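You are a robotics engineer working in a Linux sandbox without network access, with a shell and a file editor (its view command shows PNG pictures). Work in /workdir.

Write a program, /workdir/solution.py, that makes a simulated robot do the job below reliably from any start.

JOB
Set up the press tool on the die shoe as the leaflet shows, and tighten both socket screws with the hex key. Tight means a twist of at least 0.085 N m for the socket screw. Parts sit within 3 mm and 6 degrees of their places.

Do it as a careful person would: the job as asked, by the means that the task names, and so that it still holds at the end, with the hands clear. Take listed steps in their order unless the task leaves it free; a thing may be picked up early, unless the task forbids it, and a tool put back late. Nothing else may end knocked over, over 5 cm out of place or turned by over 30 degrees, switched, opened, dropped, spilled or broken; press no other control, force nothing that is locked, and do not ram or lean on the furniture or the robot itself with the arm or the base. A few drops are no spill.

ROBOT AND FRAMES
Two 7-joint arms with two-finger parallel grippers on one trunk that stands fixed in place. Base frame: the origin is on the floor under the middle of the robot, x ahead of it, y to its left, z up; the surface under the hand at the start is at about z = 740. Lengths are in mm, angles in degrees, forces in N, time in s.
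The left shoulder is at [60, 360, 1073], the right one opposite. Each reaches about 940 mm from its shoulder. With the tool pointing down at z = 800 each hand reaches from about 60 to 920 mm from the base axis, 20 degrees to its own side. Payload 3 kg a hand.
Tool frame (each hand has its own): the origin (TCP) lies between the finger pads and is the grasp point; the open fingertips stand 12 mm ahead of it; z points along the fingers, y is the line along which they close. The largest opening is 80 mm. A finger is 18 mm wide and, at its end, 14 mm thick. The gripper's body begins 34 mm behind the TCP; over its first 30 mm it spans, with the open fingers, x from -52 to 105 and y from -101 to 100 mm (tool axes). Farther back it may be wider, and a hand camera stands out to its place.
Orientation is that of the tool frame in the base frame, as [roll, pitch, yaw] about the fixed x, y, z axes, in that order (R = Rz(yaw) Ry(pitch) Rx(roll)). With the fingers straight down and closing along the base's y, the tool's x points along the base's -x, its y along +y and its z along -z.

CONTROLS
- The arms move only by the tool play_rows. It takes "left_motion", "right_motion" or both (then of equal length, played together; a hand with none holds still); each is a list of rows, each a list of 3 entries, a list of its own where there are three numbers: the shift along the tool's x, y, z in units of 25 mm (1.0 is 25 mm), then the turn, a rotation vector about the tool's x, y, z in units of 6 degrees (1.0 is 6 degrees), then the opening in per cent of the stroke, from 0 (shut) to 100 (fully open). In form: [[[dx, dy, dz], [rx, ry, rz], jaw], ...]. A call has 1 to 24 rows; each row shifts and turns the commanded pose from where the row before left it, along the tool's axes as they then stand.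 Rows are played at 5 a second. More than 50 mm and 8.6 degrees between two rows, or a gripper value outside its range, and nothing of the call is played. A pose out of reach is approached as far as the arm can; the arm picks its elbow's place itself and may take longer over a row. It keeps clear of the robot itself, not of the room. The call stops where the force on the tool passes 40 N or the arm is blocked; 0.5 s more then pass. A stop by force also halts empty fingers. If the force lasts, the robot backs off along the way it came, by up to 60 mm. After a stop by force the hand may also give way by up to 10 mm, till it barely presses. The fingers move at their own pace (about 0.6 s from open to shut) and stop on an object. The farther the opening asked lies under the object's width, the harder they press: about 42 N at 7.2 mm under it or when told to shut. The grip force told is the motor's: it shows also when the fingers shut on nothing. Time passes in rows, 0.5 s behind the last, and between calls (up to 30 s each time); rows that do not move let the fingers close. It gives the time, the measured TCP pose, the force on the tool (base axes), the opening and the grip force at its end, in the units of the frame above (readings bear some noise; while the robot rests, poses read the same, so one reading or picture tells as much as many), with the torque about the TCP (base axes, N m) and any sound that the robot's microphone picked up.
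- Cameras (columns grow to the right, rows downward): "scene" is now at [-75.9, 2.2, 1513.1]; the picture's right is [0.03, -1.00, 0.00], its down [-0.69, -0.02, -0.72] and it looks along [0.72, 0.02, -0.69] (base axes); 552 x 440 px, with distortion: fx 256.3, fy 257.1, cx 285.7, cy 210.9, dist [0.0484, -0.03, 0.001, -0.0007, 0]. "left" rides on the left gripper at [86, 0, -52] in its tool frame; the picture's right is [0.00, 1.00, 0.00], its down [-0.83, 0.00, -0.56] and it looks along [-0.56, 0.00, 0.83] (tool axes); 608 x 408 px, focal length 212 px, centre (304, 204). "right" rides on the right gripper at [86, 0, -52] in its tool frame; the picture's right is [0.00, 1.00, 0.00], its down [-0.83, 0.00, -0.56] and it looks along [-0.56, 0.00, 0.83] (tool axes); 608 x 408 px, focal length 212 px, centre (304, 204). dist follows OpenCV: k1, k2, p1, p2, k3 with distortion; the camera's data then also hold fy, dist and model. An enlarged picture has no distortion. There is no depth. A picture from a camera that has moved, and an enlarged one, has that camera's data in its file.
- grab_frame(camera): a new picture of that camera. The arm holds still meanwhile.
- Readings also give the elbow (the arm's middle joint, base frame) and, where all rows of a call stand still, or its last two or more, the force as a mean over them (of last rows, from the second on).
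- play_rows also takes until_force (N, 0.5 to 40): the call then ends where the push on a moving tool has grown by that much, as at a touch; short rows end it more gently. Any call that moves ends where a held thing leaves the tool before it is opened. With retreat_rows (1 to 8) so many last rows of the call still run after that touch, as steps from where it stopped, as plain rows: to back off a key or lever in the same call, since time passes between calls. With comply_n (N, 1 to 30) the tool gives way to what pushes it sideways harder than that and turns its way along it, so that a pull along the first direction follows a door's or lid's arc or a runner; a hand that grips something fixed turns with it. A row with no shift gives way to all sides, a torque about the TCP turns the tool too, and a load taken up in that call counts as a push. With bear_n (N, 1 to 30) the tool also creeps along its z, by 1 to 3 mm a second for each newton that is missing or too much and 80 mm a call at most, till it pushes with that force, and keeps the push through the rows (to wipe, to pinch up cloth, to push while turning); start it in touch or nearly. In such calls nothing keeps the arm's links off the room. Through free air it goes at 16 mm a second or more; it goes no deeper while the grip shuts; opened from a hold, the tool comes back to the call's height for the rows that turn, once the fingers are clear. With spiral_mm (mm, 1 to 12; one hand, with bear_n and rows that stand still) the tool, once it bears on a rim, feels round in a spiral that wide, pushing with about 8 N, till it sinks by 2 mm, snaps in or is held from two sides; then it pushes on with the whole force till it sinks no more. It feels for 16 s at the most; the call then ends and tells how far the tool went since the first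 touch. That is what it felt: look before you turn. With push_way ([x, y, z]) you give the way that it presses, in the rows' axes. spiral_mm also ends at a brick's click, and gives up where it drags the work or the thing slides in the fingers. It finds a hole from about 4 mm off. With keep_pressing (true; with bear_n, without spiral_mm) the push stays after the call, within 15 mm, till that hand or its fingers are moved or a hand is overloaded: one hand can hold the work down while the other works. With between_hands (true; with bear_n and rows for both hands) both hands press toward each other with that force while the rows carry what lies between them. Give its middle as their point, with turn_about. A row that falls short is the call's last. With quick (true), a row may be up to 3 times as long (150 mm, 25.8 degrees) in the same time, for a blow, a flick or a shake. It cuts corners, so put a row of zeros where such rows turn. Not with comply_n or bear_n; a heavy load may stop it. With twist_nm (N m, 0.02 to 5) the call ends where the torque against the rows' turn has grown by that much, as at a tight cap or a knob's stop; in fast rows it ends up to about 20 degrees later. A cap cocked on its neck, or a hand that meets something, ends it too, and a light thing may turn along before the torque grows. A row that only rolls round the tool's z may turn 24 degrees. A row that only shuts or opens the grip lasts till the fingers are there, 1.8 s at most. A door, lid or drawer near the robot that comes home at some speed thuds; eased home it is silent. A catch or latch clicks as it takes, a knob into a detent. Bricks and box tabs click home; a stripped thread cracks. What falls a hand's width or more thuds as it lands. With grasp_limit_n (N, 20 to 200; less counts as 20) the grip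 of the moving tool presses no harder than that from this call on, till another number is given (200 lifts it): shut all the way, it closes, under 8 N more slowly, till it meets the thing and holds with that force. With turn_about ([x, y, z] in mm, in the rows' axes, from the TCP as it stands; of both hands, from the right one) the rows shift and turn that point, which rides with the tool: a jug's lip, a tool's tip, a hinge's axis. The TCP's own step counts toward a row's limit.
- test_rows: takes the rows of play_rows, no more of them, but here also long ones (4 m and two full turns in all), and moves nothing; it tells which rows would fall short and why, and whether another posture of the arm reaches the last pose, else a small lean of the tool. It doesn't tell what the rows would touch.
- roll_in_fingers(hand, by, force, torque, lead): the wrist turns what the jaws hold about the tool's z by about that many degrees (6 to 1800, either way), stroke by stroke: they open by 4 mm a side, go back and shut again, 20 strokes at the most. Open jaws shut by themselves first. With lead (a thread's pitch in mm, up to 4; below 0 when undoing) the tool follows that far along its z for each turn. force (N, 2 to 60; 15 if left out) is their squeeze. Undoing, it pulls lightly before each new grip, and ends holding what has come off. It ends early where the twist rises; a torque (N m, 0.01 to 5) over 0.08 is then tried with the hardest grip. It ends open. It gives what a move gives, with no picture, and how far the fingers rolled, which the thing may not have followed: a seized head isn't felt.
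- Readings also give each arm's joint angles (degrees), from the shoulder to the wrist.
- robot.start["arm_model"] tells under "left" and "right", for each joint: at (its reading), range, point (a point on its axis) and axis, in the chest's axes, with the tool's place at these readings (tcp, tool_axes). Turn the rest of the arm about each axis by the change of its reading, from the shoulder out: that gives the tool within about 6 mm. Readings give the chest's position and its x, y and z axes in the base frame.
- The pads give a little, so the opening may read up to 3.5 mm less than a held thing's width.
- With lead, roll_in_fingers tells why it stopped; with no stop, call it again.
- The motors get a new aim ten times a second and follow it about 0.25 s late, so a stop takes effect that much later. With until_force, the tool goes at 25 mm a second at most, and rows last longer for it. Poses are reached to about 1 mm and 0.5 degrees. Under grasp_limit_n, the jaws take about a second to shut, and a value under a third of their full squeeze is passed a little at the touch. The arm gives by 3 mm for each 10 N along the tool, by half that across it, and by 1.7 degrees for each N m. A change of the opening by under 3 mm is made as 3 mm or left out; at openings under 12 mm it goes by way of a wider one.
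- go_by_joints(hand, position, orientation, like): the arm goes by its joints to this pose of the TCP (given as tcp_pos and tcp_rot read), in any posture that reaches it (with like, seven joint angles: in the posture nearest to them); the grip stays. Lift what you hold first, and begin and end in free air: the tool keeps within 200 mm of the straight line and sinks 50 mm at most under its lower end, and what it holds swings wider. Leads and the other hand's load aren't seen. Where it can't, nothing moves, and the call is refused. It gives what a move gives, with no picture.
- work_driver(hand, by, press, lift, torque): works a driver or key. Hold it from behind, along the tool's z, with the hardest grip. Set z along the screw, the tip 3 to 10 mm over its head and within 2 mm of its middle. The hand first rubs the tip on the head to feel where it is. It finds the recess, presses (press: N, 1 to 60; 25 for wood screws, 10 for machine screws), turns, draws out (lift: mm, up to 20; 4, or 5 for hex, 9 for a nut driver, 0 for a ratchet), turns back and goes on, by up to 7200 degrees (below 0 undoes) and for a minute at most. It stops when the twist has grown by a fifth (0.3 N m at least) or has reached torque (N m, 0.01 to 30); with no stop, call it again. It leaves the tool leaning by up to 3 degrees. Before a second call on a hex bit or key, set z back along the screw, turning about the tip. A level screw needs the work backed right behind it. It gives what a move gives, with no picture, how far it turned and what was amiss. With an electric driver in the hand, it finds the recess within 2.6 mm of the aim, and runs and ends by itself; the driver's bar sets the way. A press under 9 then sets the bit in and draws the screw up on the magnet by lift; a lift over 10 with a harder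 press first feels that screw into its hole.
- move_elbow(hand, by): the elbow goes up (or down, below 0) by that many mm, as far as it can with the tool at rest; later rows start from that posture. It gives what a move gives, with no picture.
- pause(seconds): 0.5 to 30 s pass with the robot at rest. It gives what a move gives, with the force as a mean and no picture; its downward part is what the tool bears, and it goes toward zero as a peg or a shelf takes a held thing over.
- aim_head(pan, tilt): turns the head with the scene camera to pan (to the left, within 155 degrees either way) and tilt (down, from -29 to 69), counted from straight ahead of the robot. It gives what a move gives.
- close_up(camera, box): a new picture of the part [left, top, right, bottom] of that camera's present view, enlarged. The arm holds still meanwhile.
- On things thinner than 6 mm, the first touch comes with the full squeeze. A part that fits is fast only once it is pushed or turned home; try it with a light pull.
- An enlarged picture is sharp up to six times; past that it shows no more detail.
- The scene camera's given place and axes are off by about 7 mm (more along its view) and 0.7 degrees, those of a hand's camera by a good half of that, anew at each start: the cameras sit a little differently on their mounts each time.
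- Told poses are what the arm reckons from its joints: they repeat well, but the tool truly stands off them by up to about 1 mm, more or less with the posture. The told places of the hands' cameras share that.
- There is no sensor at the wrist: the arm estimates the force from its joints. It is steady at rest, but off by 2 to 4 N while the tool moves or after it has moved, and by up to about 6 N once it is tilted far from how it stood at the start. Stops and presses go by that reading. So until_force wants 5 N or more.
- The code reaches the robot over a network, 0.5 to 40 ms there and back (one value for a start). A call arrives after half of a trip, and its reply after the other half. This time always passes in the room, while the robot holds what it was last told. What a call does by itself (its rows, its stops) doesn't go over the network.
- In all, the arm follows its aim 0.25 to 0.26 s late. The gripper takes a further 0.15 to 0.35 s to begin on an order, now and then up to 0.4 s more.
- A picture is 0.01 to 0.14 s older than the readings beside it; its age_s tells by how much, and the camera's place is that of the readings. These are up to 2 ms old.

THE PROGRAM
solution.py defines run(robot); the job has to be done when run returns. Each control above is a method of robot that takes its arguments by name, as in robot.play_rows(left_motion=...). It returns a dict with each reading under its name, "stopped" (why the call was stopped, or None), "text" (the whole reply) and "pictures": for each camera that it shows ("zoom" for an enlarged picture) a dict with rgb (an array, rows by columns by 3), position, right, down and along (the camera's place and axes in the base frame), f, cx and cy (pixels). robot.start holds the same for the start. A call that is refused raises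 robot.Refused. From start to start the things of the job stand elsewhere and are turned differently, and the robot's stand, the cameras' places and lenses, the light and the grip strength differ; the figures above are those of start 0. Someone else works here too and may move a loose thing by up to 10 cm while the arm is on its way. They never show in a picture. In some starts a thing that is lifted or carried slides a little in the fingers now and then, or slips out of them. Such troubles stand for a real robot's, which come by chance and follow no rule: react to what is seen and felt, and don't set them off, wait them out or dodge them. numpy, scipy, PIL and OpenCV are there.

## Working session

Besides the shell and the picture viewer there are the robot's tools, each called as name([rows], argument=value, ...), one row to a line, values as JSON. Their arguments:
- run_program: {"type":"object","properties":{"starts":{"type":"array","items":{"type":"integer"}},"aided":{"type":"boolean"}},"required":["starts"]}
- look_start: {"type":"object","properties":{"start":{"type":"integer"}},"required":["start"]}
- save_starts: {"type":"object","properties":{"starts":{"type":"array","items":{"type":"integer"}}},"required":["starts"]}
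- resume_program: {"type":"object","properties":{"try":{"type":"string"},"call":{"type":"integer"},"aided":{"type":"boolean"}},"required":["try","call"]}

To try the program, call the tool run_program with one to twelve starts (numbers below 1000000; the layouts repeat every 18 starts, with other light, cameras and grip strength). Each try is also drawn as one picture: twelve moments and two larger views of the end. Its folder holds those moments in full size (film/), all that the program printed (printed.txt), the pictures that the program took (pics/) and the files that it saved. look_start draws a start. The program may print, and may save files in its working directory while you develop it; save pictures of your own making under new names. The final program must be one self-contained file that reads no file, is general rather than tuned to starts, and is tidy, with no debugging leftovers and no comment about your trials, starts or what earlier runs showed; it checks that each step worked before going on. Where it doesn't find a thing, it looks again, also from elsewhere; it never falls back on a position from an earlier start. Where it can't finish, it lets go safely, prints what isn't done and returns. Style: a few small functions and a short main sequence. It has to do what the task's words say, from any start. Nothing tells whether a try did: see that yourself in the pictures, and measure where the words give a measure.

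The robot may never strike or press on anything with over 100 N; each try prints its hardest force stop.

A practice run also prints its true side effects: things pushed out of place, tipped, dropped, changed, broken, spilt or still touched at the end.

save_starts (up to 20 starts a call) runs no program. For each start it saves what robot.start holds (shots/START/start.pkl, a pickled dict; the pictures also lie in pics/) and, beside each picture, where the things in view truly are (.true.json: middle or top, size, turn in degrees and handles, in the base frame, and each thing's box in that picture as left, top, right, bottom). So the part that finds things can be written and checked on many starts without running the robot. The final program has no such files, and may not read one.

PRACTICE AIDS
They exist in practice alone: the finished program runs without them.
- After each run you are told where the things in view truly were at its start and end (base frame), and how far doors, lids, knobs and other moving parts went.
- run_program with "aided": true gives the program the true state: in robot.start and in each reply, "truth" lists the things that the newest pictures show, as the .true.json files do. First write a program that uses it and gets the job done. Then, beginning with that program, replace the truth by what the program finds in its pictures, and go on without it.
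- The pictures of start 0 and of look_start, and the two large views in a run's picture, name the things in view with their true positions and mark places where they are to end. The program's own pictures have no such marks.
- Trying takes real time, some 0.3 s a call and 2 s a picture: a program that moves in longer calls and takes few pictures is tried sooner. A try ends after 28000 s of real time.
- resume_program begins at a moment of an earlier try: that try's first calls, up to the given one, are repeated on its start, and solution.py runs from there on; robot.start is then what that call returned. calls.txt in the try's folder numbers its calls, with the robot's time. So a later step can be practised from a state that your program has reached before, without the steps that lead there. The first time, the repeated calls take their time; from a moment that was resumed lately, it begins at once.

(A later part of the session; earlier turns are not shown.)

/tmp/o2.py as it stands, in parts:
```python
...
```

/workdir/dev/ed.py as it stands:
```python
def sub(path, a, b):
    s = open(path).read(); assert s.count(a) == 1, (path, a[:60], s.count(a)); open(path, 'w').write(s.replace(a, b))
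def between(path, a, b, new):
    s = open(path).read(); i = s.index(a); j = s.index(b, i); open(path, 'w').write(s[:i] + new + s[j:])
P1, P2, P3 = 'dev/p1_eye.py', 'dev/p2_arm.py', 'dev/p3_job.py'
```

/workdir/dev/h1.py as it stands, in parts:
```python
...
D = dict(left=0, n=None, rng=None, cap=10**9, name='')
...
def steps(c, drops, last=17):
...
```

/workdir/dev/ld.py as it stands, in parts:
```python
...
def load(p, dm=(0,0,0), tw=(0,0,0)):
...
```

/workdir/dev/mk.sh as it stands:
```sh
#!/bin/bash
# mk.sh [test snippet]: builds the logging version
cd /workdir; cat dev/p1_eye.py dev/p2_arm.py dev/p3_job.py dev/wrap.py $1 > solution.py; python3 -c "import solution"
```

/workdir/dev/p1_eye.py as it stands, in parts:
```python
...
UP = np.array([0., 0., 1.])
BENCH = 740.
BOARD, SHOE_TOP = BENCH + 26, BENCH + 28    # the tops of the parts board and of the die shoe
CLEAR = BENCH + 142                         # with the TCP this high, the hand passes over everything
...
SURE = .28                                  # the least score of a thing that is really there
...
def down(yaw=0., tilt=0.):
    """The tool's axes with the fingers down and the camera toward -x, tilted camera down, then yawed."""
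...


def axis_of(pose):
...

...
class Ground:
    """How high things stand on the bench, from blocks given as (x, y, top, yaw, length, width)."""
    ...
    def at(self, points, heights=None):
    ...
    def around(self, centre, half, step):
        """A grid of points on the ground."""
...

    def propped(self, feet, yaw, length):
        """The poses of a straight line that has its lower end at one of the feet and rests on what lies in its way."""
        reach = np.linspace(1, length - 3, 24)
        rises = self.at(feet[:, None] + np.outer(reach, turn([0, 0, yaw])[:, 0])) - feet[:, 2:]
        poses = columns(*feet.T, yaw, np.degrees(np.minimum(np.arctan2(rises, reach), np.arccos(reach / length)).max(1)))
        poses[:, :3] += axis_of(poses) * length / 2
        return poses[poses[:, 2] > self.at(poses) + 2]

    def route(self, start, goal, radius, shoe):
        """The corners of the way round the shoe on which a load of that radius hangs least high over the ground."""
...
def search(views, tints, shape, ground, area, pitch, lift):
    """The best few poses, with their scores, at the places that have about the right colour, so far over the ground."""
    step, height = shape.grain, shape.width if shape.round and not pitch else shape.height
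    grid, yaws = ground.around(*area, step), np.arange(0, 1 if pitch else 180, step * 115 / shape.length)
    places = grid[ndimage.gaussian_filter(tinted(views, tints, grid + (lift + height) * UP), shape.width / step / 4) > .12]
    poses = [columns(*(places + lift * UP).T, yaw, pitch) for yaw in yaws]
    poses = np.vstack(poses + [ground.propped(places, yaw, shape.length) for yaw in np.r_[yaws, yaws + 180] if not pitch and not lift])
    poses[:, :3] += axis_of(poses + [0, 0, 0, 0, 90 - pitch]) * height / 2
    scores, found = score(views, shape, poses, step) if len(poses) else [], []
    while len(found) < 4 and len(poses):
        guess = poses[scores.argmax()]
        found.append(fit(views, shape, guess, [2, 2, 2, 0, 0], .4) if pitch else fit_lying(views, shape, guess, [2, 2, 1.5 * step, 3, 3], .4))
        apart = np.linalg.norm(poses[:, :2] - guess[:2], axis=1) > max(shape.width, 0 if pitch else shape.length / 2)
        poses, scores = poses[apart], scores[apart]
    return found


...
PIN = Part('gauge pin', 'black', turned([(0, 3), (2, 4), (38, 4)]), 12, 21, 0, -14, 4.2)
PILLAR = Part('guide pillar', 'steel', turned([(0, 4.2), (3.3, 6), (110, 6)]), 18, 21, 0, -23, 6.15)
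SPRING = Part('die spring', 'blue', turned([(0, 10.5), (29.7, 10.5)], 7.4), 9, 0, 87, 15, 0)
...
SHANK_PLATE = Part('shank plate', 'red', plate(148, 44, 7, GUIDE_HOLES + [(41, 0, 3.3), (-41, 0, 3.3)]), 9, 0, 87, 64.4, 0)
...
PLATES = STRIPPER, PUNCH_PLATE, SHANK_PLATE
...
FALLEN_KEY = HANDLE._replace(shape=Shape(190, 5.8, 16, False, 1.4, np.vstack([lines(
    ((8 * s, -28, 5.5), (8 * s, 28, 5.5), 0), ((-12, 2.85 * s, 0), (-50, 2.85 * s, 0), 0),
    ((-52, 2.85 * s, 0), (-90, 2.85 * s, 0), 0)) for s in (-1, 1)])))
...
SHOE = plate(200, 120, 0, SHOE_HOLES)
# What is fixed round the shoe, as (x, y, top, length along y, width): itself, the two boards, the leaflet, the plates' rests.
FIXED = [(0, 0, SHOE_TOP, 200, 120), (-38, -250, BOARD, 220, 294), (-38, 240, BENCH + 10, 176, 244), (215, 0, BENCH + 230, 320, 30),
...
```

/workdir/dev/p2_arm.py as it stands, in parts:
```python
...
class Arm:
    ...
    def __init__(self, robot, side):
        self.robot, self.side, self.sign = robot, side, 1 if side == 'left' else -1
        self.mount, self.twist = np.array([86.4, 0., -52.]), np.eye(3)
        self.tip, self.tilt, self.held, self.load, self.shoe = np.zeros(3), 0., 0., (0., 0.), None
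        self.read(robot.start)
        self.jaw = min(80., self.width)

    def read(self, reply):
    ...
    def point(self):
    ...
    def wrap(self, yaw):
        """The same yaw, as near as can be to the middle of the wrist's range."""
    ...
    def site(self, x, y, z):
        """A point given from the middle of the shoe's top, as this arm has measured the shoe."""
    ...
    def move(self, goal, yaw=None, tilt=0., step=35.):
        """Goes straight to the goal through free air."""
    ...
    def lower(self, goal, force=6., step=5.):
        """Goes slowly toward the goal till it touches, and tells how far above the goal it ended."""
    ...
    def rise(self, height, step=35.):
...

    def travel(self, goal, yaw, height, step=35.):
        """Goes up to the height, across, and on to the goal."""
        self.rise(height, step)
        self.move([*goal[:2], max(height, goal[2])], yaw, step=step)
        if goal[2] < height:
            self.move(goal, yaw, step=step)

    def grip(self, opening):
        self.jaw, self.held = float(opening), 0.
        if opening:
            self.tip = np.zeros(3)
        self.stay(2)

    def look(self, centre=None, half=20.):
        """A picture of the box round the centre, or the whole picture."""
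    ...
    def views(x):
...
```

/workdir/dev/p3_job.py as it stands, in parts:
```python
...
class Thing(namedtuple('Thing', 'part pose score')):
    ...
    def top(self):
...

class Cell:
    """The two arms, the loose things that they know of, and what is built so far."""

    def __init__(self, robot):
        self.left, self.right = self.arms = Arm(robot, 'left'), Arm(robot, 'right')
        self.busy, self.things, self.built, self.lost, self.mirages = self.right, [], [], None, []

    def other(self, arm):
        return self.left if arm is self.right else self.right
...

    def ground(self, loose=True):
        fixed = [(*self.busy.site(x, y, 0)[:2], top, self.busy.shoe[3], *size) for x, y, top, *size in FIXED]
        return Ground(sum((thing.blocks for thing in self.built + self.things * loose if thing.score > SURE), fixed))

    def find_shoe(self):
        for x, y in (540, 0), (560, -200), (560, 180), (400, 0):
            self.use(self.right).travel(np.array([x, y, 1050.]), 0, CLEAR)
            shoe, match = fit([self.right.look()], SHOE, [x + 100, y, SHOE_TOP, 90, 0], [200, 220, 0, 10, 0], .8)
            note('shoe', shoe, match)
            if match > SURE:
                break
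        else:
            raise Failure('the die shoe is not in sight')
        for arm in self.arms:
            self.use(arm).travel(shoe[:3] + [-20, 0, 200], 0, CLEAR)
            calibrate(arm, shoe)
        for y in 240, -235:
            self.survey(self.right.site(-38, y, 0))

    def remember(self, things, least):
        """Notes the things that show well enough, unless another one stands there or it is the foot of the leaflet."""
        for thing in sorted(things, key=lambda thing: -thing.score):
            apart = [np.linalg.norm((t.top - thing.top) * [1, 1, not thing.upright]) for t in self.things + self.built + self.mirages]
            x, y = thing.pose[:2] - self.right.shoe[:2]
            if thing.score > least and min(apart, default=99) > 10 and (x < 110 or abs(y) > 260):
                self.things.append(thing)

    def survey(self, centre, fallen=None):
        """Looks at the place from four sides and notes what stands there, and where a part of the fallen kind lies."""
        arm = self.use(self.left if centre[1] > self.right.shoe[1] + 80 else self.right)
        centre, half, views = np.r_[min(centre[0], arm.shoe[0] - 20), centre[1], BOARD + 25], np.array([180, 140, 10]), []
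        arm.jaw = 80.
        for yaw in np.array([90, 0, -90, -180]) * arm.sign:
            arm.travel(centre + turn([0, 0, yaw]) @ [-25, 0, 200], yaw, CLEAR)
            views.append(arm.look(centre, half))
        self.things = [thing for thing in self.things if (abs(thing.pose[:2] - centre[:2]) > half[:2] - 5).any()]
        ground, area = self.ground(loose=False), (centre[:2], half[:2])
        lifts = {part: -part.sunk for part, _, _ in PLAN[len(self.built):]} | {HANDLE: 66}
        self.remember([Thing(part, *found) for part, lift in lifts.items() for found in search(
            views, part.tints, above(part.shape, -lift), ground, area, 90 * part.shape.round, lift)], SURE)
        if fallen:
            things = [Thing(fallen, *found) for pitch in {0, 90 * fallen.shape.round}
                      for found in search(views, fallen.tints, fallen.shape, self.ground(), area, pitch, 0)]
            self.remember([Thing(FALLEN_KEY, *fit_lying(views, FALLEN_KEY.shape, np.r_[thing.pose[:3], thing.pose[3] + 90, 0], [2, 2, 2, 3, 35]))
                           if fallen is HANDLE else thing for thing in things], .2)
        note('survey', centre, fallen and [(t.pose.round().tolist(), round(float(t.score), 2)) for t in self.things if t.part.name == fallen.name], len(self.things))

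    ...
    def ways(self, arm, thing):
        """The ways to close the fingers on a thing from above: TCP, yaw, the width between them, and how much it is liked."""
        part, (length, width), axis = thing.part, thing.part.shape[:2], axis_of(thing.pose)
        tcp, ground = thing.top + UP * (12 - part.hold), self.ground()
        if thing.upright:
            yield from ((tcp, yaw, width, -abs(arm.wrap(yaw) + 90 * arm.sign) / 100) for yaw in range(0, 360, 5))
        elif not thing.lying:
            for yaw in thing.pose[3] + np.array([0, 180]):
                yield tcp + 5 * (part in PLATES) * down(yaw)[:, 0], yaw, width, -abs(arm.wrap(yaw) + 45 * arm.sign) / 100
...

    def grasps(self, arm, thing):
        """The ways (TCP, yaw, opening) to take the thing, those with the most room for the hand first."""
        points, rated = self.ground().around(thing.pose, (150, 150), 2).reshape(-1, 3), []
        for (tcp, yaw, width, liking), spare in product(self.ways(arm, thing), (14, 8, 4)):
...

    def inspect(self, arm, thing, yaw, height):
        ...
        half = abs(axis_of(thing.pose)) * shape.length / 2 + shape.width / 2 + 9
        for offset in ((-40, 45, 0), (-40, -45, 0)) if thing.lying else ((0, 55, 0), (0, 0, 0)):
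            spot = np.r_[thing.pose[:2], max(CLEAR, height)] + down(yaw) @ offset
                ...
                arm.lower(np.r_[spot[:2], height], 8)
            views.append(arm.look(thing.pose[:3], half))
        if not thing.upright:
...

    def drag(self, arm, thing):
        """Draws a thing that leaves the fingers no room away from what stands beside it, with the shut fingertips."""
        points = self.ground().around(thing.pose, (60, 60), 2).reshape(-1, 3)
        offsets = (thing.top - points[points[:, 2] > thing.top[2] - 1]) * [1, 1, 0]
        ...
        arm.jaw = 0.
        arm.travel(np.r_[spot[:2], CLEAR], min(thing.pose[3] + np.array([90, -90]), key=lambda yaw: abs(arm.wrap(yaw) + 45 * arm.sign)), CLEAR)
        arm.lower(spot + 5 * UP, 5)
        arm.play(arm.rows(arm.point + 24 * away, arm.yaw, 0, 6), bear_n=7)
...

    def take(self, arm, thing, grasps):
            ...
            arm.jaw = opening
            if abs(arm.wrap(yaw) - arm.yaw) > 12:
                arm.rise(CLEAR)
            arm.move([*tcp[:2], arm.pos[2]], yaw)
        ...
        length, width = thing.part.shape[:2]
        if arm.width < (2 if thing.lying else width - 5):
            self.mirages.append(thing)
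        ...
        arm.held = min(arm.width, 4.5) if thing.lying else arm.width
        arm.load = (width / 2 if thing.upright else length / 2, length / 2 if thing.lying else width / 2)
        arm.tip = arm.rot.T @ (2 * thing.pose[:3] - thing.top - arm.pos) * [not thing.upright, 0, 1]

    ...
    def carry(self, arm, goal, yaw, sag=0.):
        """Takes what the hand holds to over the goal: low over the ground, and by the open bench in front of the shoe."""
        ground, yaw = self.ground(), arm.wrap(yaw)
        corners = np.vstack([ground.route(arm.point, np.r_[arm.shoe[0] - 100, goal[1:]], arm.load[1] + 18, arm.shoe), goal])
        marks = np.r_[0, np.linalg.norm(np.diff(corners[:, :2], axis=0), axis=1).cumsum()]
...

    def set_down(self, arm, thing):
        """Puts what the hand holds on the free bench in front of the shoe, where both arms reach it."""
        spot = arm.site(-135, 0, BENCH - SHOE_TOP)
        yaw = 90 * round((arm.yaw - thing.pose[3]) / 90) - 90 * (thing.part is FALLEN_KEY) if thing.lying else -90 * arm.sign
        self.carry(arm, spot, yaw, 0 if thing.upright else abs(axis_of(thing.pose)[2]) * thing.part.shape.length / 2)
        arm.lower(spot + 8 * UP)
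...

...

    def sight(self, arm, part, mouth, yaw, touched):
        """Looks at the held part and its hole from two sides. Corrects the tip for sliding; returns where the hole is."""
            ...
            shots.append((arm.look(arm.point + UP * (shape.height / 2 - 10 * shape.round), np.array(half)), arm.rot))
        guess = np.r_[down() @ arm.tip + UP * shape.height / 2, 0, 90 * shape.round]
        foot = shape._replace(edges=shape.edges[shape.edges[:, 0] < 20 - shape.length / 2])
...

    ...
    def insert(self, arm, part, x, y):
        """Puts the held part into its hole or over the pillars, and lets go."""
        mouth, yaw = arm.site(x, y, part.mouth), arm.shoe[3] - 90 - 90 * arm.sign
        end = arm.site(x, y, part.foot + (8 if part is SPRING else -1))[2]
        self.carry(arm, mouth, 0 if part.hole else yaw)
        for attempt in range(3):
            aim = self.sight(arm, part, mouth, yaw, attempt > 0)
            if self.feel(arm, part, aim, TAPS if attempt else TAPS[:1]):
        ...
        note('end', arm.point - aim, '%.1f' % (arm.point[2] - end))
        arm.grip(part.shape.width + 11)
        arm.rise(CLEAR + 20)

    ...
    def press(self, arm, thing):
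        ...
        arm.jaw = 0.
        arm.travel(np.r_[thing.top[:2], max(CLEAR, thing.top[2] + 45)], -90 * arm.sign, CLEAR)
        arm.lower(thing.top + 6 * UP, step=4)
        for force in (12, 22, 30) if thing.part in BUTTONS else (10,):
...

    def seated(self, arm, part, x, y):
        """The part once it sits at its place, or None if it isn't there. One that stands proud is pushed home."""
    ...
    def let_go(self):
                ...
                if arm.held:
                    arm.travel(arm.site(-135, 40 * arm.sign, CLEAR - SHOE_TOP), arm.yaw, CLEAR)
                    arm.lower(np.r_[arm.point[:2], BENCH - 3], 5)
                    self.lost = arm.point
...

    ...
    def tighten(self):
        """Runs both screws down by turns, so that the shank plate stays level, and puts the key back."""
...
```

```bash
cd /workdir; python3 - <<'E'
exec(open('dev/ed.py').read())
between(P1, "# What is fixed round the shoe", "TAPS =", '''# What is fixed round the shoe, as (x, y, top, length along y, width): itself, the two boards and the plates' rests.
FIXED = [(0, 0, SHOE_TOP, 200, 120), (-38, -250, BOARD, 220, 294), (-38, 240, BENCH + 10, 176, 244),
         *((x, 240, BENCH + 22, 110, 26) for x in (-120, -35, 50))]
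# The room behind them in which the leaflet may stand; it leans back by 30 degrees.
LEAFLET = [(foot + 100 + .58 * height, y, BENCH + height + 5, length, 200)
           for foot, y, length in ((80, 90, 450), (130, -225, 180)) for height in range(0, 260, 10)]
''')
sub(P1, "def propped(self, feet, yaw, length):", "def propped(self, feet, yaw, length, steepest):")
sub(P1, "return poses[poses[:, 2] > self.at(poses) + 2]", "return poses[(poses[:, 2] > self.at(poses) + 2) & (poses[:, 4] < steepest)]")
sub(P1, '''    poses = np.vstack(poses + [ground.propped(places, yaw, shape.length) for yaw in np.r_[yaws, yaws + 180] if not pitch and not lift])
''', '''    if not pitch and not lift:
        poses += [ground.propped(places, yaw, shape.length, 78 if shape.round else 30) for yaw in np.r_[yaws, yaws + 180]]
    poses = np.vstack(poses)
''')
sub(P2, "(0., 0.), None", "(0., 0.), np.full(4, np.inf)")
between(P2, "    def travel(", "    def grip(", '''    def clear(self, point):
        """How high the TCP has to be here to pass over everything and to turn in front of the leaflet."""
        return np.clip(BENCH + 35 + 1.73 * (point[0] - self.shoe[0]), CLEAR, CLEAR + 120)

    def travel(self, goal, yaw, height=0.):
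        """Goes up to the height, or as high as the hand has to be, then across and on to the goal."""
        height = max(height, self.clear(self.pos) - self.tip[2], self.clear(goal) - self.tip[2])
        self.rise(height)
        self.move([*goal[:2], max(height, goal[2])], yaw)
        if goal[2] < height:
            self.move(goal, yaw)

''')
s = open(P3).read()
s = s.replace(", 0, CLEAR)\n", ", 0)\n").replace(", yaw, CLEAR)\n", ", yaw)\n").replace("arm.yaw, CLEAR)\n", "arm.yaw)\n").replace("-90 * arm.sign, CLEAR)\n", "-90 * arm.sign)\n").replace("45 * arm.sign)), CLEAR)\n", "45 * arm.sign)))\n")
open(P3, 'w').write(s)
between(P3, "    def ground(", "    def find_shoe(", '''    def ground(self, things=(), fixed=FIXED):
        blocks = [(*self.busy.site(x, y, 0)[:2], top, self.busy.shoe[3], *size) for x, y, top, *size in fixed]
        return Ground(sum((thing.blocks for thing in [*self.built, *things] if thing.score > SURE), blocks))

    def obstacles(self):
        return self.ground(self.things, FIXED + LEAFLET)

''')
between(P3, "    def remember(", "    def survey(", '''    def remember(self, things, least):
        """Notes the things that show well enough, unless another one is there, or a plate's hole, or the leaflet."""
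        for thing in sorted(things, key=lambda thing: -thing.score):
            x, y = thing.pose[:2] - self.right.shoe[:2]
            if thing.score < least or x > 115 - 25 * (y > -135) or thing.upright and thing.top[2] < self.ground(self.things).at(thing.pose) + 4:
                continue
            others = self.things + self.built + self.mirages
            if all(np.linalg.norm((t.pose - thing.pose)[:2 if thing.upright else 3]) > 9 for t in others):
                self.things.append(thing)

''')
sub(P3, "self.ground(loose=False), (centre", "self.ground(), (centre")
sub(P3, "fallen.shape, self.ground(), area", "fallen.shape, self.ground(self.things), area")
between(P3, "        tcp, ground = thing.top + UP * (12 - part.hold), self.ground()", "    def grasps(", '''        tcp, ground = thing.top + UP * (12 - part.hold), self.ground(self.things)
        if thing.upright:
            yield from ((tcp, yaw, width, -abs(arm.wrap(yaw) + 90 * arm.sign) / 100) for yaw in range(0, 360, 5))
        elif part is SHANK_PLATE:
            yield from ((thing.top + 21 * UP, yaw, 20, -abs(arm.wrap(yaw)) / 100) for yaw in thing.pose[3] + np.array([90, -90]))
        elif not thing.lying:
            for yaw in thing.pose[3] + np.array([0, 180]):
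                yield tcp + 5 * (part in PLATES) * down(yaw)[:, 0], yaw, width, -abs(arm.wrap(yaw) + 45 * arm.sign) / 100
        else:
            backs = [thing.neck, 70] if part is FALLEN_KEY else [thing.neck] + [-40, 40] * (part is PILLAR)
            backs += [np.sign(axis[2]) * (8 - length / 2)] if abs(axis[2]) > .25 else []
            for back, angle, side in product(backs, range(0, 360, 15), (0, -1, 1)):
                yaw, sin, cos = thing.pose[3] + angle, abs(np.sin(np.radians(angle))), abs(np.cos(np.radians(angle)))
                tcp = thing.pose[:3] - axis * back * (cos > .5) + side * max(3, 12.5 - width / 2) * down(yaw)[:, 0]
                tcp[2] = np.clip(ground.at(tcp) + 12.7, tcp[2] + 3, tcp[2] + 9)
                span = min(length * sin + width * cos, (22 * sin + width) / cos)
                if span < 66 and thing.pose[2] + abs(axis[2]) * length / 2 < tcp[2] + 30:
                    yield tcp, yaw, span, -3 * (angle > 0) - 2 * (back != thing.neck) - 2 * abs(side) - 4 * sin - 8 * sin * cos

''')
sub(P3, "points, rated = self.ground().around(", "points, rated = self.obstacles().around(")
between(P3, "        for offset in ((-40, 45, 0)", "            views.append(arm.look(thing.pose[:3], half))", '''        beside = -55 * np.sign(down(yaw)[0, 1] + .01)
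        for offset in ((-40, 45, 0), (-40, -45, 0)) if thing.lying else ((0, beside, 0), (0, 0, 0)):
            spot = thing.pose[:3] + down(yaw) @ offset
            arm.travel(np.r_[spot[:2], max(arm.clear(spot), height)], yaw)
            if not any(offset) and height < arm.pos[2] - 3:
                arm.lower(np.r_[spot[:2], height], 8)
''')
sub(P3, "points = self.ground().around(thing.pose, (60, 60), 2)", "points = self.obstacles().around(thing.pose, (60, 60), 2)")
sub(P3, "arm.travel(np.r_[spot[:2], CLEAR], min(", "arm.travel(np.r_[spot[:2], arm.clear(spot)], min(")
sub(P3, '''            if abs(arm.wrap(yaw) - arm.yaw) > 12:
                arm.rise(CLEAR)''', '''            if abs(arm.wrap(yaw) - arm.yaw) > 12:
                arm.rise(arm.clear(tcp))''')
sub(P3, "if arm.width < (2 if thing.lying else width - 5):", "if arm.width < (2 if thing.lying else max(2, opening - 20)):")
sub(P3, "arm.load = (width / 2 if thing.upright else length / 2, length / 2 if thing.lying else width / 2)",
        "arm.load = np.maximum(width, length * (np.ones(2) if thing.lying else abs(axis_of(thing.pose) @ arm.rot)[:2])) / 2")
sub(P3, "* [not thing.upright, 0, 1]", "* [not thing.upright and thing.part is not SHANK_PLATE, 0, 1]")
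sub(P3, '''        ground, yaw = self.ground(), arm.wrap(yaw)
        corners = np.vstack([ground.route(arm.point, np.r_[arm.shoe[0] - 100, goal[1:]], arm.load[1] + 18, arm.shoe), goal])''',
'''        ground, yaw, front = self.obstacles(), arm.wrap(yaw), np.r_[min(goal[0], arm.shoe[0] - 100), goal[1:]]
        corners = np.vstack([ground.route(arm.point, front, min(arm.load) + 18, arm.shoe), goal])''')
sub(P3, "spot = arm.site(-135, 0, BENCH - SHOE_TOP)", "spot = arm.site(-142, 0, BENCH - SHOE_TOP)")
sub(P3, "if thing.lying else -90 * arm.sign\n", "if thing.lying else headings(arm, thing.part)[-1]\n")
between(P3, "    def sight(", "        guess = np.r_[down() @ arm.tip", '''    def sight(self, arm, part, mouth, touched):
        """Looks at the held part and its hole from two sides. Corrects the tip for sliding; returns where the hole is."""
        shape, shots = part.shape, []
        for heading in headings(arm, part):
            arm.move(mouth + 16 * UP, heading)
            half = [12, 12, shape.length / 2 + 18] if shape.round else [30, 80, 10]
            shots.append((arm.look(arm.point + UP * (shape.height / 2 - 10 * shape.round), np.array(half)), arm.rot))
''')
sub(P3, '''        if match > SURE:
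            arm.tip = down() @ (pose''', '''        if match > (SURE if shape.round else .42) and part is not SHANK_PLATE:
            arm.tip = down() @ (pose''')
sub(P3, "        mouth, yaw = arm.site(x, y, part.mouth), arm.shoe[3] - 90 - 90 * arm.sign\n        end = arm.site(x, y, part.foot + (8 if part is SPRING else -1))[2]\n",
        "        mouth, end = arm.site(x, y, part.mouth), arm.site(x, y, part.foot + (8 if part is SPRING else -1))[2]\n")
sub(P3, "self.carry(arm, mouth, 0 if part.hole else yaw)", "self.carry(arm, mouth, headings(arm, part)[0])")
sub(P3, "self.sight(arm, part, mouth, yaw, attempt > 0)", "self.sight(arm, part, mouth, attempt > 0)")
sub(P3, "        arm.grip(part.shape.width + 11)\n", "        arm.grip(arm.width + 12)\n")
sub(P3, "max(CLEAR, thing.top[2] + 45)], -90 * arm.sign)", "max(CLEAR, thing.top[2] + 45)], headings(arm, thing.part)[-1])")
sub(P3, '''class Cell:''', '''def headings(arm, part):
    """The yaws from which the hand looks at a part's guide. At the last one it puts the part in, clear of the leaflet."""
    turns = [45, 0] if part is PIN else [0] if part is SHANK_PLATE else [0, 90] if part.hole else [90]
    return arm.shoe[3] - 90 - arm.sign * np.array(turns)


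class Cell:''')
E
grep -n "travel(" dev/p3_job.py | cut -c1-190
cat dev/h1.py > dev/t18.py; cat >> dev/t18.py <<'E'

def job(robot):
    c = Cell(robot); c.find_shoe(); steps(c, lambda p: 1)
    D['left'] = 1; D['cap'] = 10**9
    c.tighten(); print('seated', c.seated(c.right, SHANK_PLATE, 0, 0))
E
dev/mk.sh dev/t18.py; python3 /tmp/o2.py 2>&1 | tail -5 | cut -c1-230
```

```text
51:            arm.travel(home, -45 * arm.sign, CLEAR + 60)
69:            self.use(self.right).travel(np.array([x, y, 1050.]), 0)
77:            self.use(arm).travel(shoe[:3] + [-20, 0, 200], 0)
98:            arm.travel(centre + turn([0, 0, yaw]) @ [-25, 0, 200], yaw)
162:            arm.travel(np.r_[spot[:2], max(arm.clear(spot), height)], yaw)
185:        arm.travel(np.r_[spot[:2], arm.clear(spot)], min(thing.pose[3] + np.array([90, -90]), key=lambda yaw: abs(arm.wrap(yaw) + 45 * arm.sign)))
281:        taker.travel(thing.top + [0, -80 * giver.sign, 90], heading, CLEAR + 150)
362:            arm.travel(np.r_[top[:2] + [-50, aside], max(CLEAR, top[2] + 60)], 0)
373:        arm.travel(np.r_[thing.top[:2], max(CLEAR, thing.top[2] + 45)], headings(arm, thing.part)[-1])
399:                    arm.travel(arm.site(-135, 40 * arm.sign, CLEAR - SHOE_TOP), arm.yaw)
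459:        arm.travel(head + 17 * UP, start, head[2] + 17 if np.linalg.norm(arm.point[:2] - head[:2]) < 9 else SHOE_TOP + 105)
   32 grasps [26, 25, 25]
large punch [ -77. -278.] 90
   32 carry [[661.0, -308.0], [608.0, -258.0], [635.0, -86.0], [638.0, -4.0], [738.0, -4.0]] [33, 33, 33, 25, 17, 9, 9, 9, 9, 9, 9, 35, 35, 27, 19, 11, 9, 9, 9, 9, 15, 37, 37, 37, 9, 9, 9, 9]
rows 27 max 25.2 3.4
   times 0.0 0.0
```

run_program(starts=[8,0], aided=true)

```text
start 8: the program ran to its end; ended at 2304 s after 950 calls; force stops 0; side effects: die key is still touched; picture: runs/040_start8/film.png
truly, at the start (base frame, mm): large die button middle [679.0, -223.0, 778.0], turned 167.0 degrees; large punch middle [611.0, -258.0, 771.0], turned -90.0 degrees; small die button middle [570.0, -200.0, 778.0], turned 40.0 degrees; small punch middle [611.0, -148.0, 771.0], turned -90.0 degrees; small die button middle [532.0, -156.0, 778.0], turned 143.0 degrees; small punch middle [611.0, -203.0, 771.0], turned -90.0 degrees; guide pillar middle [767.0, -203.0, 800.0], turned -90.0 degrees; gauge pin middle [533.0, -313.0, 764.0], turned -90.0 degrees; die spring middle [668.0, -173.0, 781.0], turned 178.0 degrees; guide pillar middle [767.0, -258.0, 800.0], turned -90.0 degrees; gauge pin middle [611.0, -313.0, 764.0], turned -90.0 degrees; die spring middle [536.0, -267.0, 781.0], turned 140.0 degrees; stripper plate middle [653.0, 260.0, 764.0], turned -90.0 degrees; punch plate middle [568.0, 260.0, 767.0], turned -90.0 degrees; shank plate middle [738.0, 260.0, 778.0], turned -90.0 degrees; socket screw middle [689.0, -258.0, 766.0], turned -90.0 degrees
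truly, at the end (base frame, mm): large die button middle [686.0, 18.0, 776.0], turned -134.0 degrees; large punch middle [611.0, -258.0, 771.0], turned -90.0 degrees; small die button middle [688.0, 46.0, 766.0], turned -73.0 degrees; small punch middle [611.0, -148.0, 771.0], turned -90.0 degrees; small die button middle [687.0, -6.0, 774.0], turned 74.0 degrees; small punch middle [611.0, -203.0, 771.0], turned -90.0 degrees; guide pillar middle [712.0, 143.0, 746.0], turned 102.0 degrees; die spring middle [668.0, -173.0, 781.0], turned 178.0 degrees; guide pillar middle [688.0, 78.0, 800.0], turned -79.0 degrees; gauge pin middle [728.0, -25.0, 773.0], turned 11.0 degrees; die spring middle [536.0, -267.0, 781.0], turned 140.0 degrees; stripper plate middle [653.0, 260.0, 764.0], turned -90.0 degrees; punch plate middle [568.0, 260.0, 767.0], turned -90.0 degrees; shank plate middle [738.0, 260.0, 778.0], turned -90.0 degrees; socket screw middle [689.0, -258.0, 766.0], turned -90.0 degrees; socket screw middle [689.0, -313.0, 766.0], turned -90.0 degrees
small die button: HARNESS drop; looking again
small die button: HARNESS drop; looking again
FAILED small die button HARNESS cap
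large die button: HARNESS drop; looking again
FAILED large die button the large die button is not in sight
gauge pin: HARNESS drop; looking again
gauge pin: it slipped out of the fingers; looking again
guide pillar: HARNESS drop; looking again
guide pillar: the fingers meet something beside the guide pillar; looking again
guide pillar: the fingers meet something beside the guide pillar; looking again
guide pillar: the fingers meet something beside the guide pillar; looking again
guide pillar: the fingers meet something beside the guide pillar; looking again
guide pillar: the fingers meet something beside the guide pillar; looking again
FAILED guide pillar HARNESS cap
Traceback (most recent call last):
IndexError: list index out of range
END 950 2304.2 {'play_rows': 1302, 'close_up': 133, 'go_by_joints': 2} 2187

start 0: the program ran to its end; ended at 3615 s after 1856 calls; force stops 0; side effects: die key is still touched; picture: runs/040_start0/film.png
truly, at the start (base frame, mm): large die button middle [724.0, -150.0, 778.0], turned 85.0 degrees; large punch middle [611.0, -208.0, 771.0], turned -90.0 degrees; small die button middle [526.0, -164.0, 778.0], turned -114.0 degrees; small punch middle [611.0, -98.0, 771.0], turned -90.0 degrees; small die button middle [565.0, -189.0, 778.0], turned -142.0 degrees; small punch middle [611.0, -153.0, 771.0], turned -90.0 degrees; guide pillar middle [767.0, -153.0, 800.0], turned -90.0 degrees; gauge pin middle [533.0, -263.0, 764.0], turned -90.0 degrees; die spring middle [722.0, -85.0, 781.0], turned -91.0 degrees; guide pillar middle [767.0, -208.0, 800.0], turned -90.0 degrees; gauge pin middle [611.0, -263.0, 764.0], turned -90.0 degrees; die spring middle [659.0, -125.0, 781.0], turned -60.0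 degrees; stripper plate middle [653.0, 310.0, 764.0], turned -90.0 degrees; punch plate middle [568.0, 310.0, 767.0], turned -90.0 degrees; shank plate middle [738.0, 310.0, 778.0], turned -90.0 degrees; socket screw middle [689.0, -208.0, 766.0], turned -90.0 degrees
truly, at the end (base frame, mm): large die button middle [688.0, 70.0, 766.0], turned -15.0 degrees; large punch middle [689.0, 70.0, 806.0], turned -91.0 degrees; small die button middle [688.0, 96.0, 766.0], turned -129.0 degrees; small punch middle [690.0, 44.0, 806.0], turned 78.0 degrees; small die button middle [688.0, 44.0, 766.0], turned -58.0 degrees; small punch middle [689.0, 96.0, 806.0], turned -98.0 degrees; guide pillar middle [689.0, 12.0, 800.0], turned 56.0 degrees; die spring middle [689.0, 12.0, 798.0], turned -158.0 degrees; guide pillar middle [689.0, 127.0, 800.0], turned -11.0 degrees; gauge pin middle [530.0, 33.0, 744.0], turned 91.0 degrees; die spring middle [689.0, 128.0, 798.0], turned -80.0 degrees; stripper plate middle [689.0, 70.0, 780.0], turned -90.0 degrees; punch plate middle [689.0, 70.0, 818.0], turned -90.0 degrees; shank plate middle [690.0, 67.0, 852.0], turned -90.0 degrees; socket screw middle [552.0, 28.0, 755.0], turned 15.0 degrees; socket screw middle [689.0, 29.0, 829.0], turned -64.0 degrees
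solution.py:334: RuntimeWarning: invalid value encountered in sqrt
  reach = np.sqrt(719 ** 2 - (point[2] + length - 1073) ** 2) + 85
small die button: HARNESS drop; looking again
small die button: HARNESS drop; looking again
large die button: HARNESS drop; looking again
gauge pin: HARNESS drop; looking again
gauge pin: the fingers did not get the gauge pin; looking again
gauge pin: the fingers meet something beside the gauge pin; looking again
FAILED gauge pin HARNESS cap
guide pillar: HARNESS drop; looking again
guide pillar: HARNESS drop; looking again
die spring: HARNESS drop; looking again
die spring: HARNESS drop; looking again
die spring: it slipped out of the fingers; looking again
punch plate: HARNESS drop; looking again
small punch: HARNESS drop; looking again
small punch: HARNESS drop; looking again
large punch: HARNESS drop; looking again
shank plate: HARNESS drop; looking again
socket screw: HARNESS drop; looking again
FAILED socket screw HARNESS cap
socket screw: HARNESS drop; looking again
hex key: HARNESS drop; trying again
hex key: the right arm did not get to [  0.   0. 873.]; trying again
hex key: the right arm did not get to [  0.   0. 873.]; trying again
hex key: the right arm did not get to [ 44.   3. 873.]; trying again
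hex key: the right arm did not get to [ 44.   3. 873.]; trying again
hex key: the right arm did not get to [ 44.   3. 873.]; trying again
hex key: the right arm did not get to [ 44.   3. 873.]; trying again
hex key: the right arm did not get to [ 43.   3. 873.]; trying again
hex key: the right arm did not get to [ 43.   3. 873.]; trying again
hex key: the right arm did
```

```bash
cd /workdir; awk '/== .*small die button., 0, -26/,/== .*gauge pin., 40, 45/' runs/040_start8/log.txt | grep -v " q \|carry" | cut -c1-230
```

```text
== 114 t 252.0 ('small die button', 0, -26)
   116 grasps [26, 25, 25]
   121 inspect [ 533.51 -155.49  781.14    0.     90.  ] [('small die button', [532.2, -156.5, 778.2, 0.0, 90.0], 0.7)]
   121 grasps [26, 25, 25]
   121 grasp right [ 532.23 -156.54  794.67] 90 31.0
   123 short -0.3
   128 TRUE in hand small die button [-1.   0.1 15.6] 0 w 16.1
   129 DROP [687.13  -6.16 784.27]
small die button: HARNESS drop; looking again
   135 placed [-1.02 -0.36  0.28  0.    0.  ] 0.09
   143 survey [667.95  -6.1  791.  ] [([691.0, -8.0, 777.0, 158.0, -16.0], 0.26)] 20
   143 TRUTH {(692.0, -8.0, 775.0, 82.0, 68), (688.0, 46.0, 766.0, -73.0, 0)}
   143 grasps [23, 22, 22]
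   147 inspect [690.97  -8.31 777.16 158.31 -16.4 ] [('small die button', [692.1, -8.1, 775.3, 337.3, 24.9], 0.39)]
   147 grasps [26, 24, 24]
   147 grasp right [686.64  -5.86 780.7 ] 337.3075596816172 31.0
   150 short -0.4
   155 set down [545.92  21.02 742.34]
   165 survey [545.92  21.02 791.  ] [([548.0, 13.0, 750.0, -1.0, -1.0], 0.4)] 21
   165 TRUTH {(548.0, 14.0, 749.0, 90.0, 90), (688.0, 46.0, 766.0, -73.0, 0)}
   166 grasps [26, 24, 24]
   170 inspect [547.83  13.29 750.21  -0.8   -0.81] [('small die button', [547.7, 13.7, 748.9, 0.2, 1.0], 0.5)]
   170 grasps [26, 24, 24]
   170 grasp left [541.25  13.65 752.7 ] 0.18204350970004127 31.0
   173 short -0.0
   185 inspect [538.07  19.72 928.     0.    90.  ] [('small die button', [538.6, 18.2, 929.5, 0.0, 90.0], 0.55)]
   185 grasp right [538.6   18.21 946.01] 90.0 31.0
   187 short 0.1
   197 TRUE in hand small die button [-1.3 -0.6 17.4] 0 w 15.8
   199 TRUE in hand small die button [-0.8 -0.  17.7] 1 w 15.8
   199 in hand [ 0.   -0.3  28.49] [-0.   -0.   28.49] [ 0. 90.] 0.31
   199 hole [-0.12  0.37 -0.49] 0.62
   203 tap [0. 0.] [ 0.08 -1.   -1.61]
   207 TRUE in hand small die button [-1.4 -0.3 17.6] 2 w 15.8
   209 TRUE in hand small die button [-1.4  0.  18.1] 2 w 15.8
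   209 in hand [ 0.48 -0.56 26.89] [ 0.   -0.   26.89] [ 0. 90.] 0.48
   209 hole [-0.37  0.27 -0.49] 0.51
   213 tap [0. 0.] [1.56 0.46 3.3 ]
   217 tap [1. 0.] [ 0.47 -1.74  1.8 ]
   221 tap [-1.  0.] [-1.77  3.52  3.7 ]
   225 tap [0.  0.8] [0.25 0.36 2.9 ]
   229 tap [ 0.  -0.8] [1.56 1.46 2.8 ]
   233 tap [2. 0.] [ 0.17 -2.19 -1.6 ]
   237 tap [-2.  0.] [0.32 5.4  4.3 ]
   241 tap [1.2 0.9] [ 0.23 -1.08 -2.  ]
   245 tap [-1.2 -0.9] [2.11 2.85 3.7 ]
   249 tap [ 1.2 -0.9] [ 0.71 -0.99 -1.8 ]
   253 tap [-1.2  0.9] [-1.72  3.16  4.2 ]
   257 TRUE in hand small die button [ 0.2 -0.3 17.4] 8 w 15.6
   259 TRUE in hand small die button [ 1.  -0.1 17.8] 8 w 15.6
   259 in hand [-1.14  0.02 31.09] [ 0.48  0.   31.09] [ 0. 90.] 0.50
   259 hole [ 0.13  0.24 -0.61] 0.80
   263 tap [0. 0.] [ 0.61  1.17 -1.58]
   267 tap [1. 0.] [ 0.3   0.13 -1.38]
   271 tap [-1.  0.] [ 0.09  3.17 -2.79]
   275 tap [0.  0.8] [ 0.03  3.13 -2.88]
   279 tap [ 0.  -0.8] [-0.16  1.98 -2.28]
   283 tap [2. 0.] [ 0.3  -0.92 -1.48]
   287 tap [-2.  0.] [-0.01  3.3  -5.67]
   289 end [ 0.04  2.9  -6.07] 8.3
   296 placed [0.71 2.55 9.   0.   0.  ] 0.24
   304 survey [667.95  -4.7  791.  ] [([688.0, -3.0, 776.0, 0.0, 90.0], 0.43)] 20
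   304 TRUTH {(688.0, -5.0, 775.0, 74.0, 9), (688.0, 46.0, 766.0, -73.0, 0)}
   304 grasps [26, 25, 25]
FAILED small die button HARNESS cap
== 307 t 625.7 ('large die button', 0, 0)
   307 grasps [25, 25, 25]
   312 inspect [ 678.69 -222.43  779.75    0.     90.  ] [('large die button', [677.7, -222.5, 779.0, 0.0, 90.0], 0.65)]
   312 grasps [25, 25, 25]
   312 grasp right [ 677.73 -222.51  795.52] 10 36
   314 short -0.8
   320 TRUE in hand large die button [-1.7 -0.3 16.3] 0 w 21.1
   321 DROP [688.36  20.58 784.72]
large die button: HARNESS drop; looking again
   327 placed [-3.32 -4.85  5.71  0.    0.  ] 0.18
   335 survey [667.95  20.7  791.  ] [([683.0, 16.0, 776.0, 0.0, 90.0], 0.36), ([685.0, -2.0, 775.0, 0.0, 90.0], 0.23)] 20
   335 TRUTH {(686.0, 18.0, 776.0, -134.0, 23)}
   337 unwind [-116.9   12.4  105.5  128.5  -14.4   55.8  -47.7]
   339 unwound [-14.6  -4.6   1.  126.8   0.3  58.1 -58.4]
   339 grasps [26, 25, 25]
   345 inspect [683.25  15.8  776.29   0.    90.  ] [('large die button', [684.7, 14.7, 773.7, 0.0, 90.0], 0.15)]
   347 grasps [26, 25, 25]
   352 inspect [685.34  -1.79 775.44   0.    90.  ] [('large die button', [688.3, -0.9, 776.4, 0.0, 90.0], 0.0)]
   362 survey [ 648.49 -214.83  791.  ] [] 18
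   362 TRUTH {(686.0, 18.0, 776.0, -134.0, 23)}
   371 survey [649.95  20.17 791.  ] [([683.0, 16.0, 777.0, 0.0, 90.0], 0.37), ([686.0, -1.0, 776.0, 0.0, 90.0], 0.21)] 20
   371 TRUTH {(686.0, 18.0, 776.0, -134.0, 23)}
   373 grasps [26, 25, 25]
   379 inspect [683.04  15.99 776.97   0.    90.  ] [('large die button', [684.7, 15.0, 774.1, 0.0, 90.0], 0.14)]
   381 grasps [26, 25, 25]
   387 inspect [685.92  -1.16 776.3    0.    90.  ] [('large die button', [688.5, -1.3, 776.6, 0.0, 90.0], 0.13)]
   397 survey [651.44 260.16 791.  ] [] 18
   397 TRUTH {(686.0, 18.0, 776.0, -134.0, 23)}
   406 survey [ 507.14 -108.95  791.  ] [([682.0, 14.0, 777.0, 0.0, 90.0], 0.3)] 19
   406 TRUTH {(686.0, 18.0, 776.0, -134.0, 23)}
   407 grasps [26, 25, 25]
   412 inspect [681.59  13.88 777.15   0.    90.  ] [('large die button', [684.0, 16.1, 776.1, 0.0, 90.0], 0.15)]
   422 survey [508.76 151.05 791.  ] [([684.0, 16.0, 775.0, 0.0, 90.0], 0.22)] 21
   422 TRUTH {(686.0, 18.0, 776.0, -134.0, 23)}
   422 grasps [25, 25, 25]
   427 inspect [684.2   15.84 774.68   0.    90.  ] [('large die button', [682.7, 14.5, 776.1, 0.0, 90.0], 0.12)]
   437 survey [ 505.52 -368.94  791.  ] [] 20
   437 TRUTH {(686.0, 18.0, 776.0, -134.0, 23)}
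FAILED large die button the large die button is not in sight
== 437 t 1015.7 ('gauge pin', 40, 45)
```

```bash
cd /workdir; awk '/== .*guide pillar., 0, -58/,/END/' runs/040_start8/log.txt | grep -v " q \|carry" | cut -c1-200 | head -50; echo; awk '/== .*gauge pin., 40, 45/,/== .*gauge pin., 40, -45/' runs/040_start0/log.txt | grep -v " q \|carry" | cut -c1-250
```

```text
== 747 t 1681.2 ('guide pillar', 0, -58)
   756 survey [ 648.49 -214.83  791.  ] [([699.0, -78.0, 745.0, 0.0, -2.0], 0.37), ([741.0, -40.0, 803.0, 77.0, 43.0], 0.23)] 18
   756 TRUTH {(688.0, 78.0, 800.0, -79.0, 0), (712.0, 143.0, 746.0, 102.0, 90)}
   756 grasps [-76, -78, -78]
   761 inspect [699.43 -77.83 745.17   0.47  -1.65] [('guide pillar', [696.3, -81.8, 744.7, 179.7, -0.1], 0.29)]
   761 grasps [-78, -79, -80]
   761 grasp right [702.81 -81.86 752.7 ] 359.6875790187788 26.000000000000004
   763 short 27.7
   764 grasp right [742.81 -82.08 752.7 ] 359.6875790187788 26.000000000000004
   766 short 32.5
   767 grasp right [702.81 -81.86 752.7 ] 359.6875790187788 16.000000000000004
   769 short 27.6
   770 grasp right [696.31 -81.83 752.7 ] 359.6875790187788 26.000000000000004
   772 short 27.6
   773 drag [ 0. -1.  0.]
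guide pillar: the fingers meet something beside the guide pillar; looking again
   787 survey [ 667.95 -111.2   791.  ] [([695.0, -85.0, 739.0, 180.0, 1.0], 0.25)] 16
   787 TRUTH {(688.0, 78.0, 800.0, -79.0, 0), (712.0, 143.0, 746.0, 102.0, 90)}
   787 grasps [-85, -87, -87]
   792 inspect [694.52 -85.47 739.49 179.74   0.65] [('guide pillar', [698.8, -81.1, 745.2, 359.7, -0.1], 0.32)]
   792 grasps [-75, -76, -77]
   792 grasp right [705.27 -81.17 752.7 ] 359.68905926025906 26.0
   794 short 27.5
   795 grasp right [745.27 -81.39 752.7 ] 359.68905926025906 26.0
   797 short 28.8
   798 grasp right [705.27 -81.17 752.7 ] 359.68905926025906 16.0
   800 short 27.8
   801 grasp right [698.77 -81.14 752.7 ] 359.68905926025906 26.0
   803 short 27.4
   804 drag [ 0.01 -1.    0.  ]
guide pillar: the fingers meet something beside the guide pillar; looking again
   818 survey [ 667.95 -110.2   791.  ] [([695.0, -86.0, 739.0, 179.0, 1.0], 0.27)] 16
   818 TRUTH {(688.0, 78.0, 800.0, -79.0, 0), (712.0, 143.0, 746.0, 102.0, 90)}
   818 grasps [-86, -87, -87]
   823 inspect [695.44 -86.03 739.37 179.44   1.22] [('guide pillar', [698.6, -81.2, 744.7, 360.2, 2.4], 0.23)]
   831 survey [ 648.49 -214.83  791.  ] [([696.0, -78.0, 745.0, 1.0, -2.0], 0.34), ([728.0, -36.0, 796.0, 279.0, -29.0], 0.2)] 17
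   831 TRUTH {(688.0, 78.0, 800.0, -79.0, 0), (712.0, 143.0, 746.0, 102.0, 90)}
   831 grasps [-77, -78, -78]
   836 inspect [695.93 -77.74 744.54   0.64  -2.02] [('guide pillar', [696.7, -82.1, 746.0, 179.7, 0.0], 0.31)]
   836 grasps [-78, -79, -80]
   836 grasp right [703.2  -82.11 752.7 ] 359.7215814990934 26.000000000000004
   838 short 27.5
   839 grasp right [743.19 -82.3  752.7 ] 359.7215814990934 26.000000000000004
   841 short 32.4
   842 grasp right [703.2  -82.11 752.7 ] 359.7215814990934 16.000000000000004
   844 short 27.5
   845 grasp right [696.7  -82.07 752.7 ] 359.7215814990934 26.000000000000004
   847 short 27.6
   848 drag [-0.01 -1.    0.  ]
guide pillar: the fingers meet something beside the guide pillar; looking again

== 274 t 607.8 ('gauge pin', 40, 45)
   276 grasps [26, 25, 25]
   281 inspect [ 611.7  -262.32  763.58    0.     90.  ] [('gauge pin', [611.9, -262.9, 764.4, 0.0, 90.0], 0.51), ('socket screw', [612.8, -263.3, 766.9, 0.0, 90.0], 0.22)]
   281 grasps [26, 25, 25]
   281 grasp right [ 611.94 -262.94  783.37] 90 22
   283 short 0.3
   288 set down [546.3   70.97 740.37]
   292 grasps [26, 25, 25]
   297 inspect [546.3   70.97 759.37  90.    90.  ] [('gauge pin', [546.7, 71.1, 758.6, 0.0, 90.0], 0.6), ('socket screw', [547.6, 71.4, 759.7, 0.0, 90.0], 0.22)]
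   297 grasps [26, 25, 25]
   297 grasp left [546.73  71.14 777.64] 270 22
   299 short -0.0
   302 DROP [650.24 116.12 776.54]
gauge pin: HARNESS drop; looking again
   315 survey [650.3 116.  791. ] [([534.0, -262.0, 764.0, 0.0, 90.0], 0.48), ([618.0, 142.0, 744.0, 246.0, 0.0], 0.43)] 19
   315 TRUTH {(617.0, 141.0, 744.0, -24.0, 90), (533.0, -263.0, 764.0, -90.0, 0)}
   315 grasps [14, 14, 12]
   320 inspect [617.77 141.78 743.81 246.27   0.16] [('gauge pin', [618.1, 141.5, 743.9, 245.5, 1.9], 0.36)]
   320 grasps [11, 11, 10]
   320 grasp right [609.69 142.92 752.7 ] 530.5463491792171 52.775733759804766
   324 short 0.1
   325 STOP stopped in row 2 (right hand): the held thing left the tool; the commanded pose is now the measured one 
gauge pin: the fingers did not get the gauge pin; looking again
   336 survey [610.4 142.7 791. ] [([534.0, -262.0, 764.0, 0.0, 90.0], 0.48), ([636.0, 172.0, 745.0, 88.0, -2.0], 0.29), ([436.0, 117.0, 747.0, 179.0, 8.0], 0.25)] 21
   336 TRUTH {(533.0, -263.0, 764.0, -90.0, 0), (636.0, 171.0, 744.0, -3.0, 90)}
   336 grasps [-83, -83, -85]
   340 inspect [636.21 171.86 744.91  88.09  -1.94] [('gauge pin', [636.0, 171.3, 743.5, 266.7, 0.9], 0.26)]
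   343 grasps [26, 25, 25]
   348 inspect [ 533.83 -262.14  763.95    0.     90.  ] [('gauge pin', [533.9, -262.1, 764.1, 0.0, 90.0], 0.53), ('socket screw', [534.8, -261.8, 766.5, 0.0, 90.0], 0.2)]
   348 grasps [26, 25, 25]
   348 grasp left [ 533.92 -262.1   783.08] 270 22
   350 short -0.1
   356 TRUE in hand gauge pin [-0.4 -1.  19.4] 0 w 6.6
   358 TRUE in hand gauge pin [ 0.4 -1.  19. ] 0 w 6.6
   358 in hand [ 0.    0.38 38.02] [ 0.   -0.   38.02] [ 0. 90.] 0.44
   358 hole [-0.18 -0.38  0.02] 0.76
   361 tap [0. 0.] [-0.16 -0.13 -9.44]
   362 end [  0.14  -0.33 -13.74] 1.3
   368 placed [0.18 0.15 0.16 0.   0.  ] 0.60
== 368 t 809.8 ('gauge pin', 40, -45)
```

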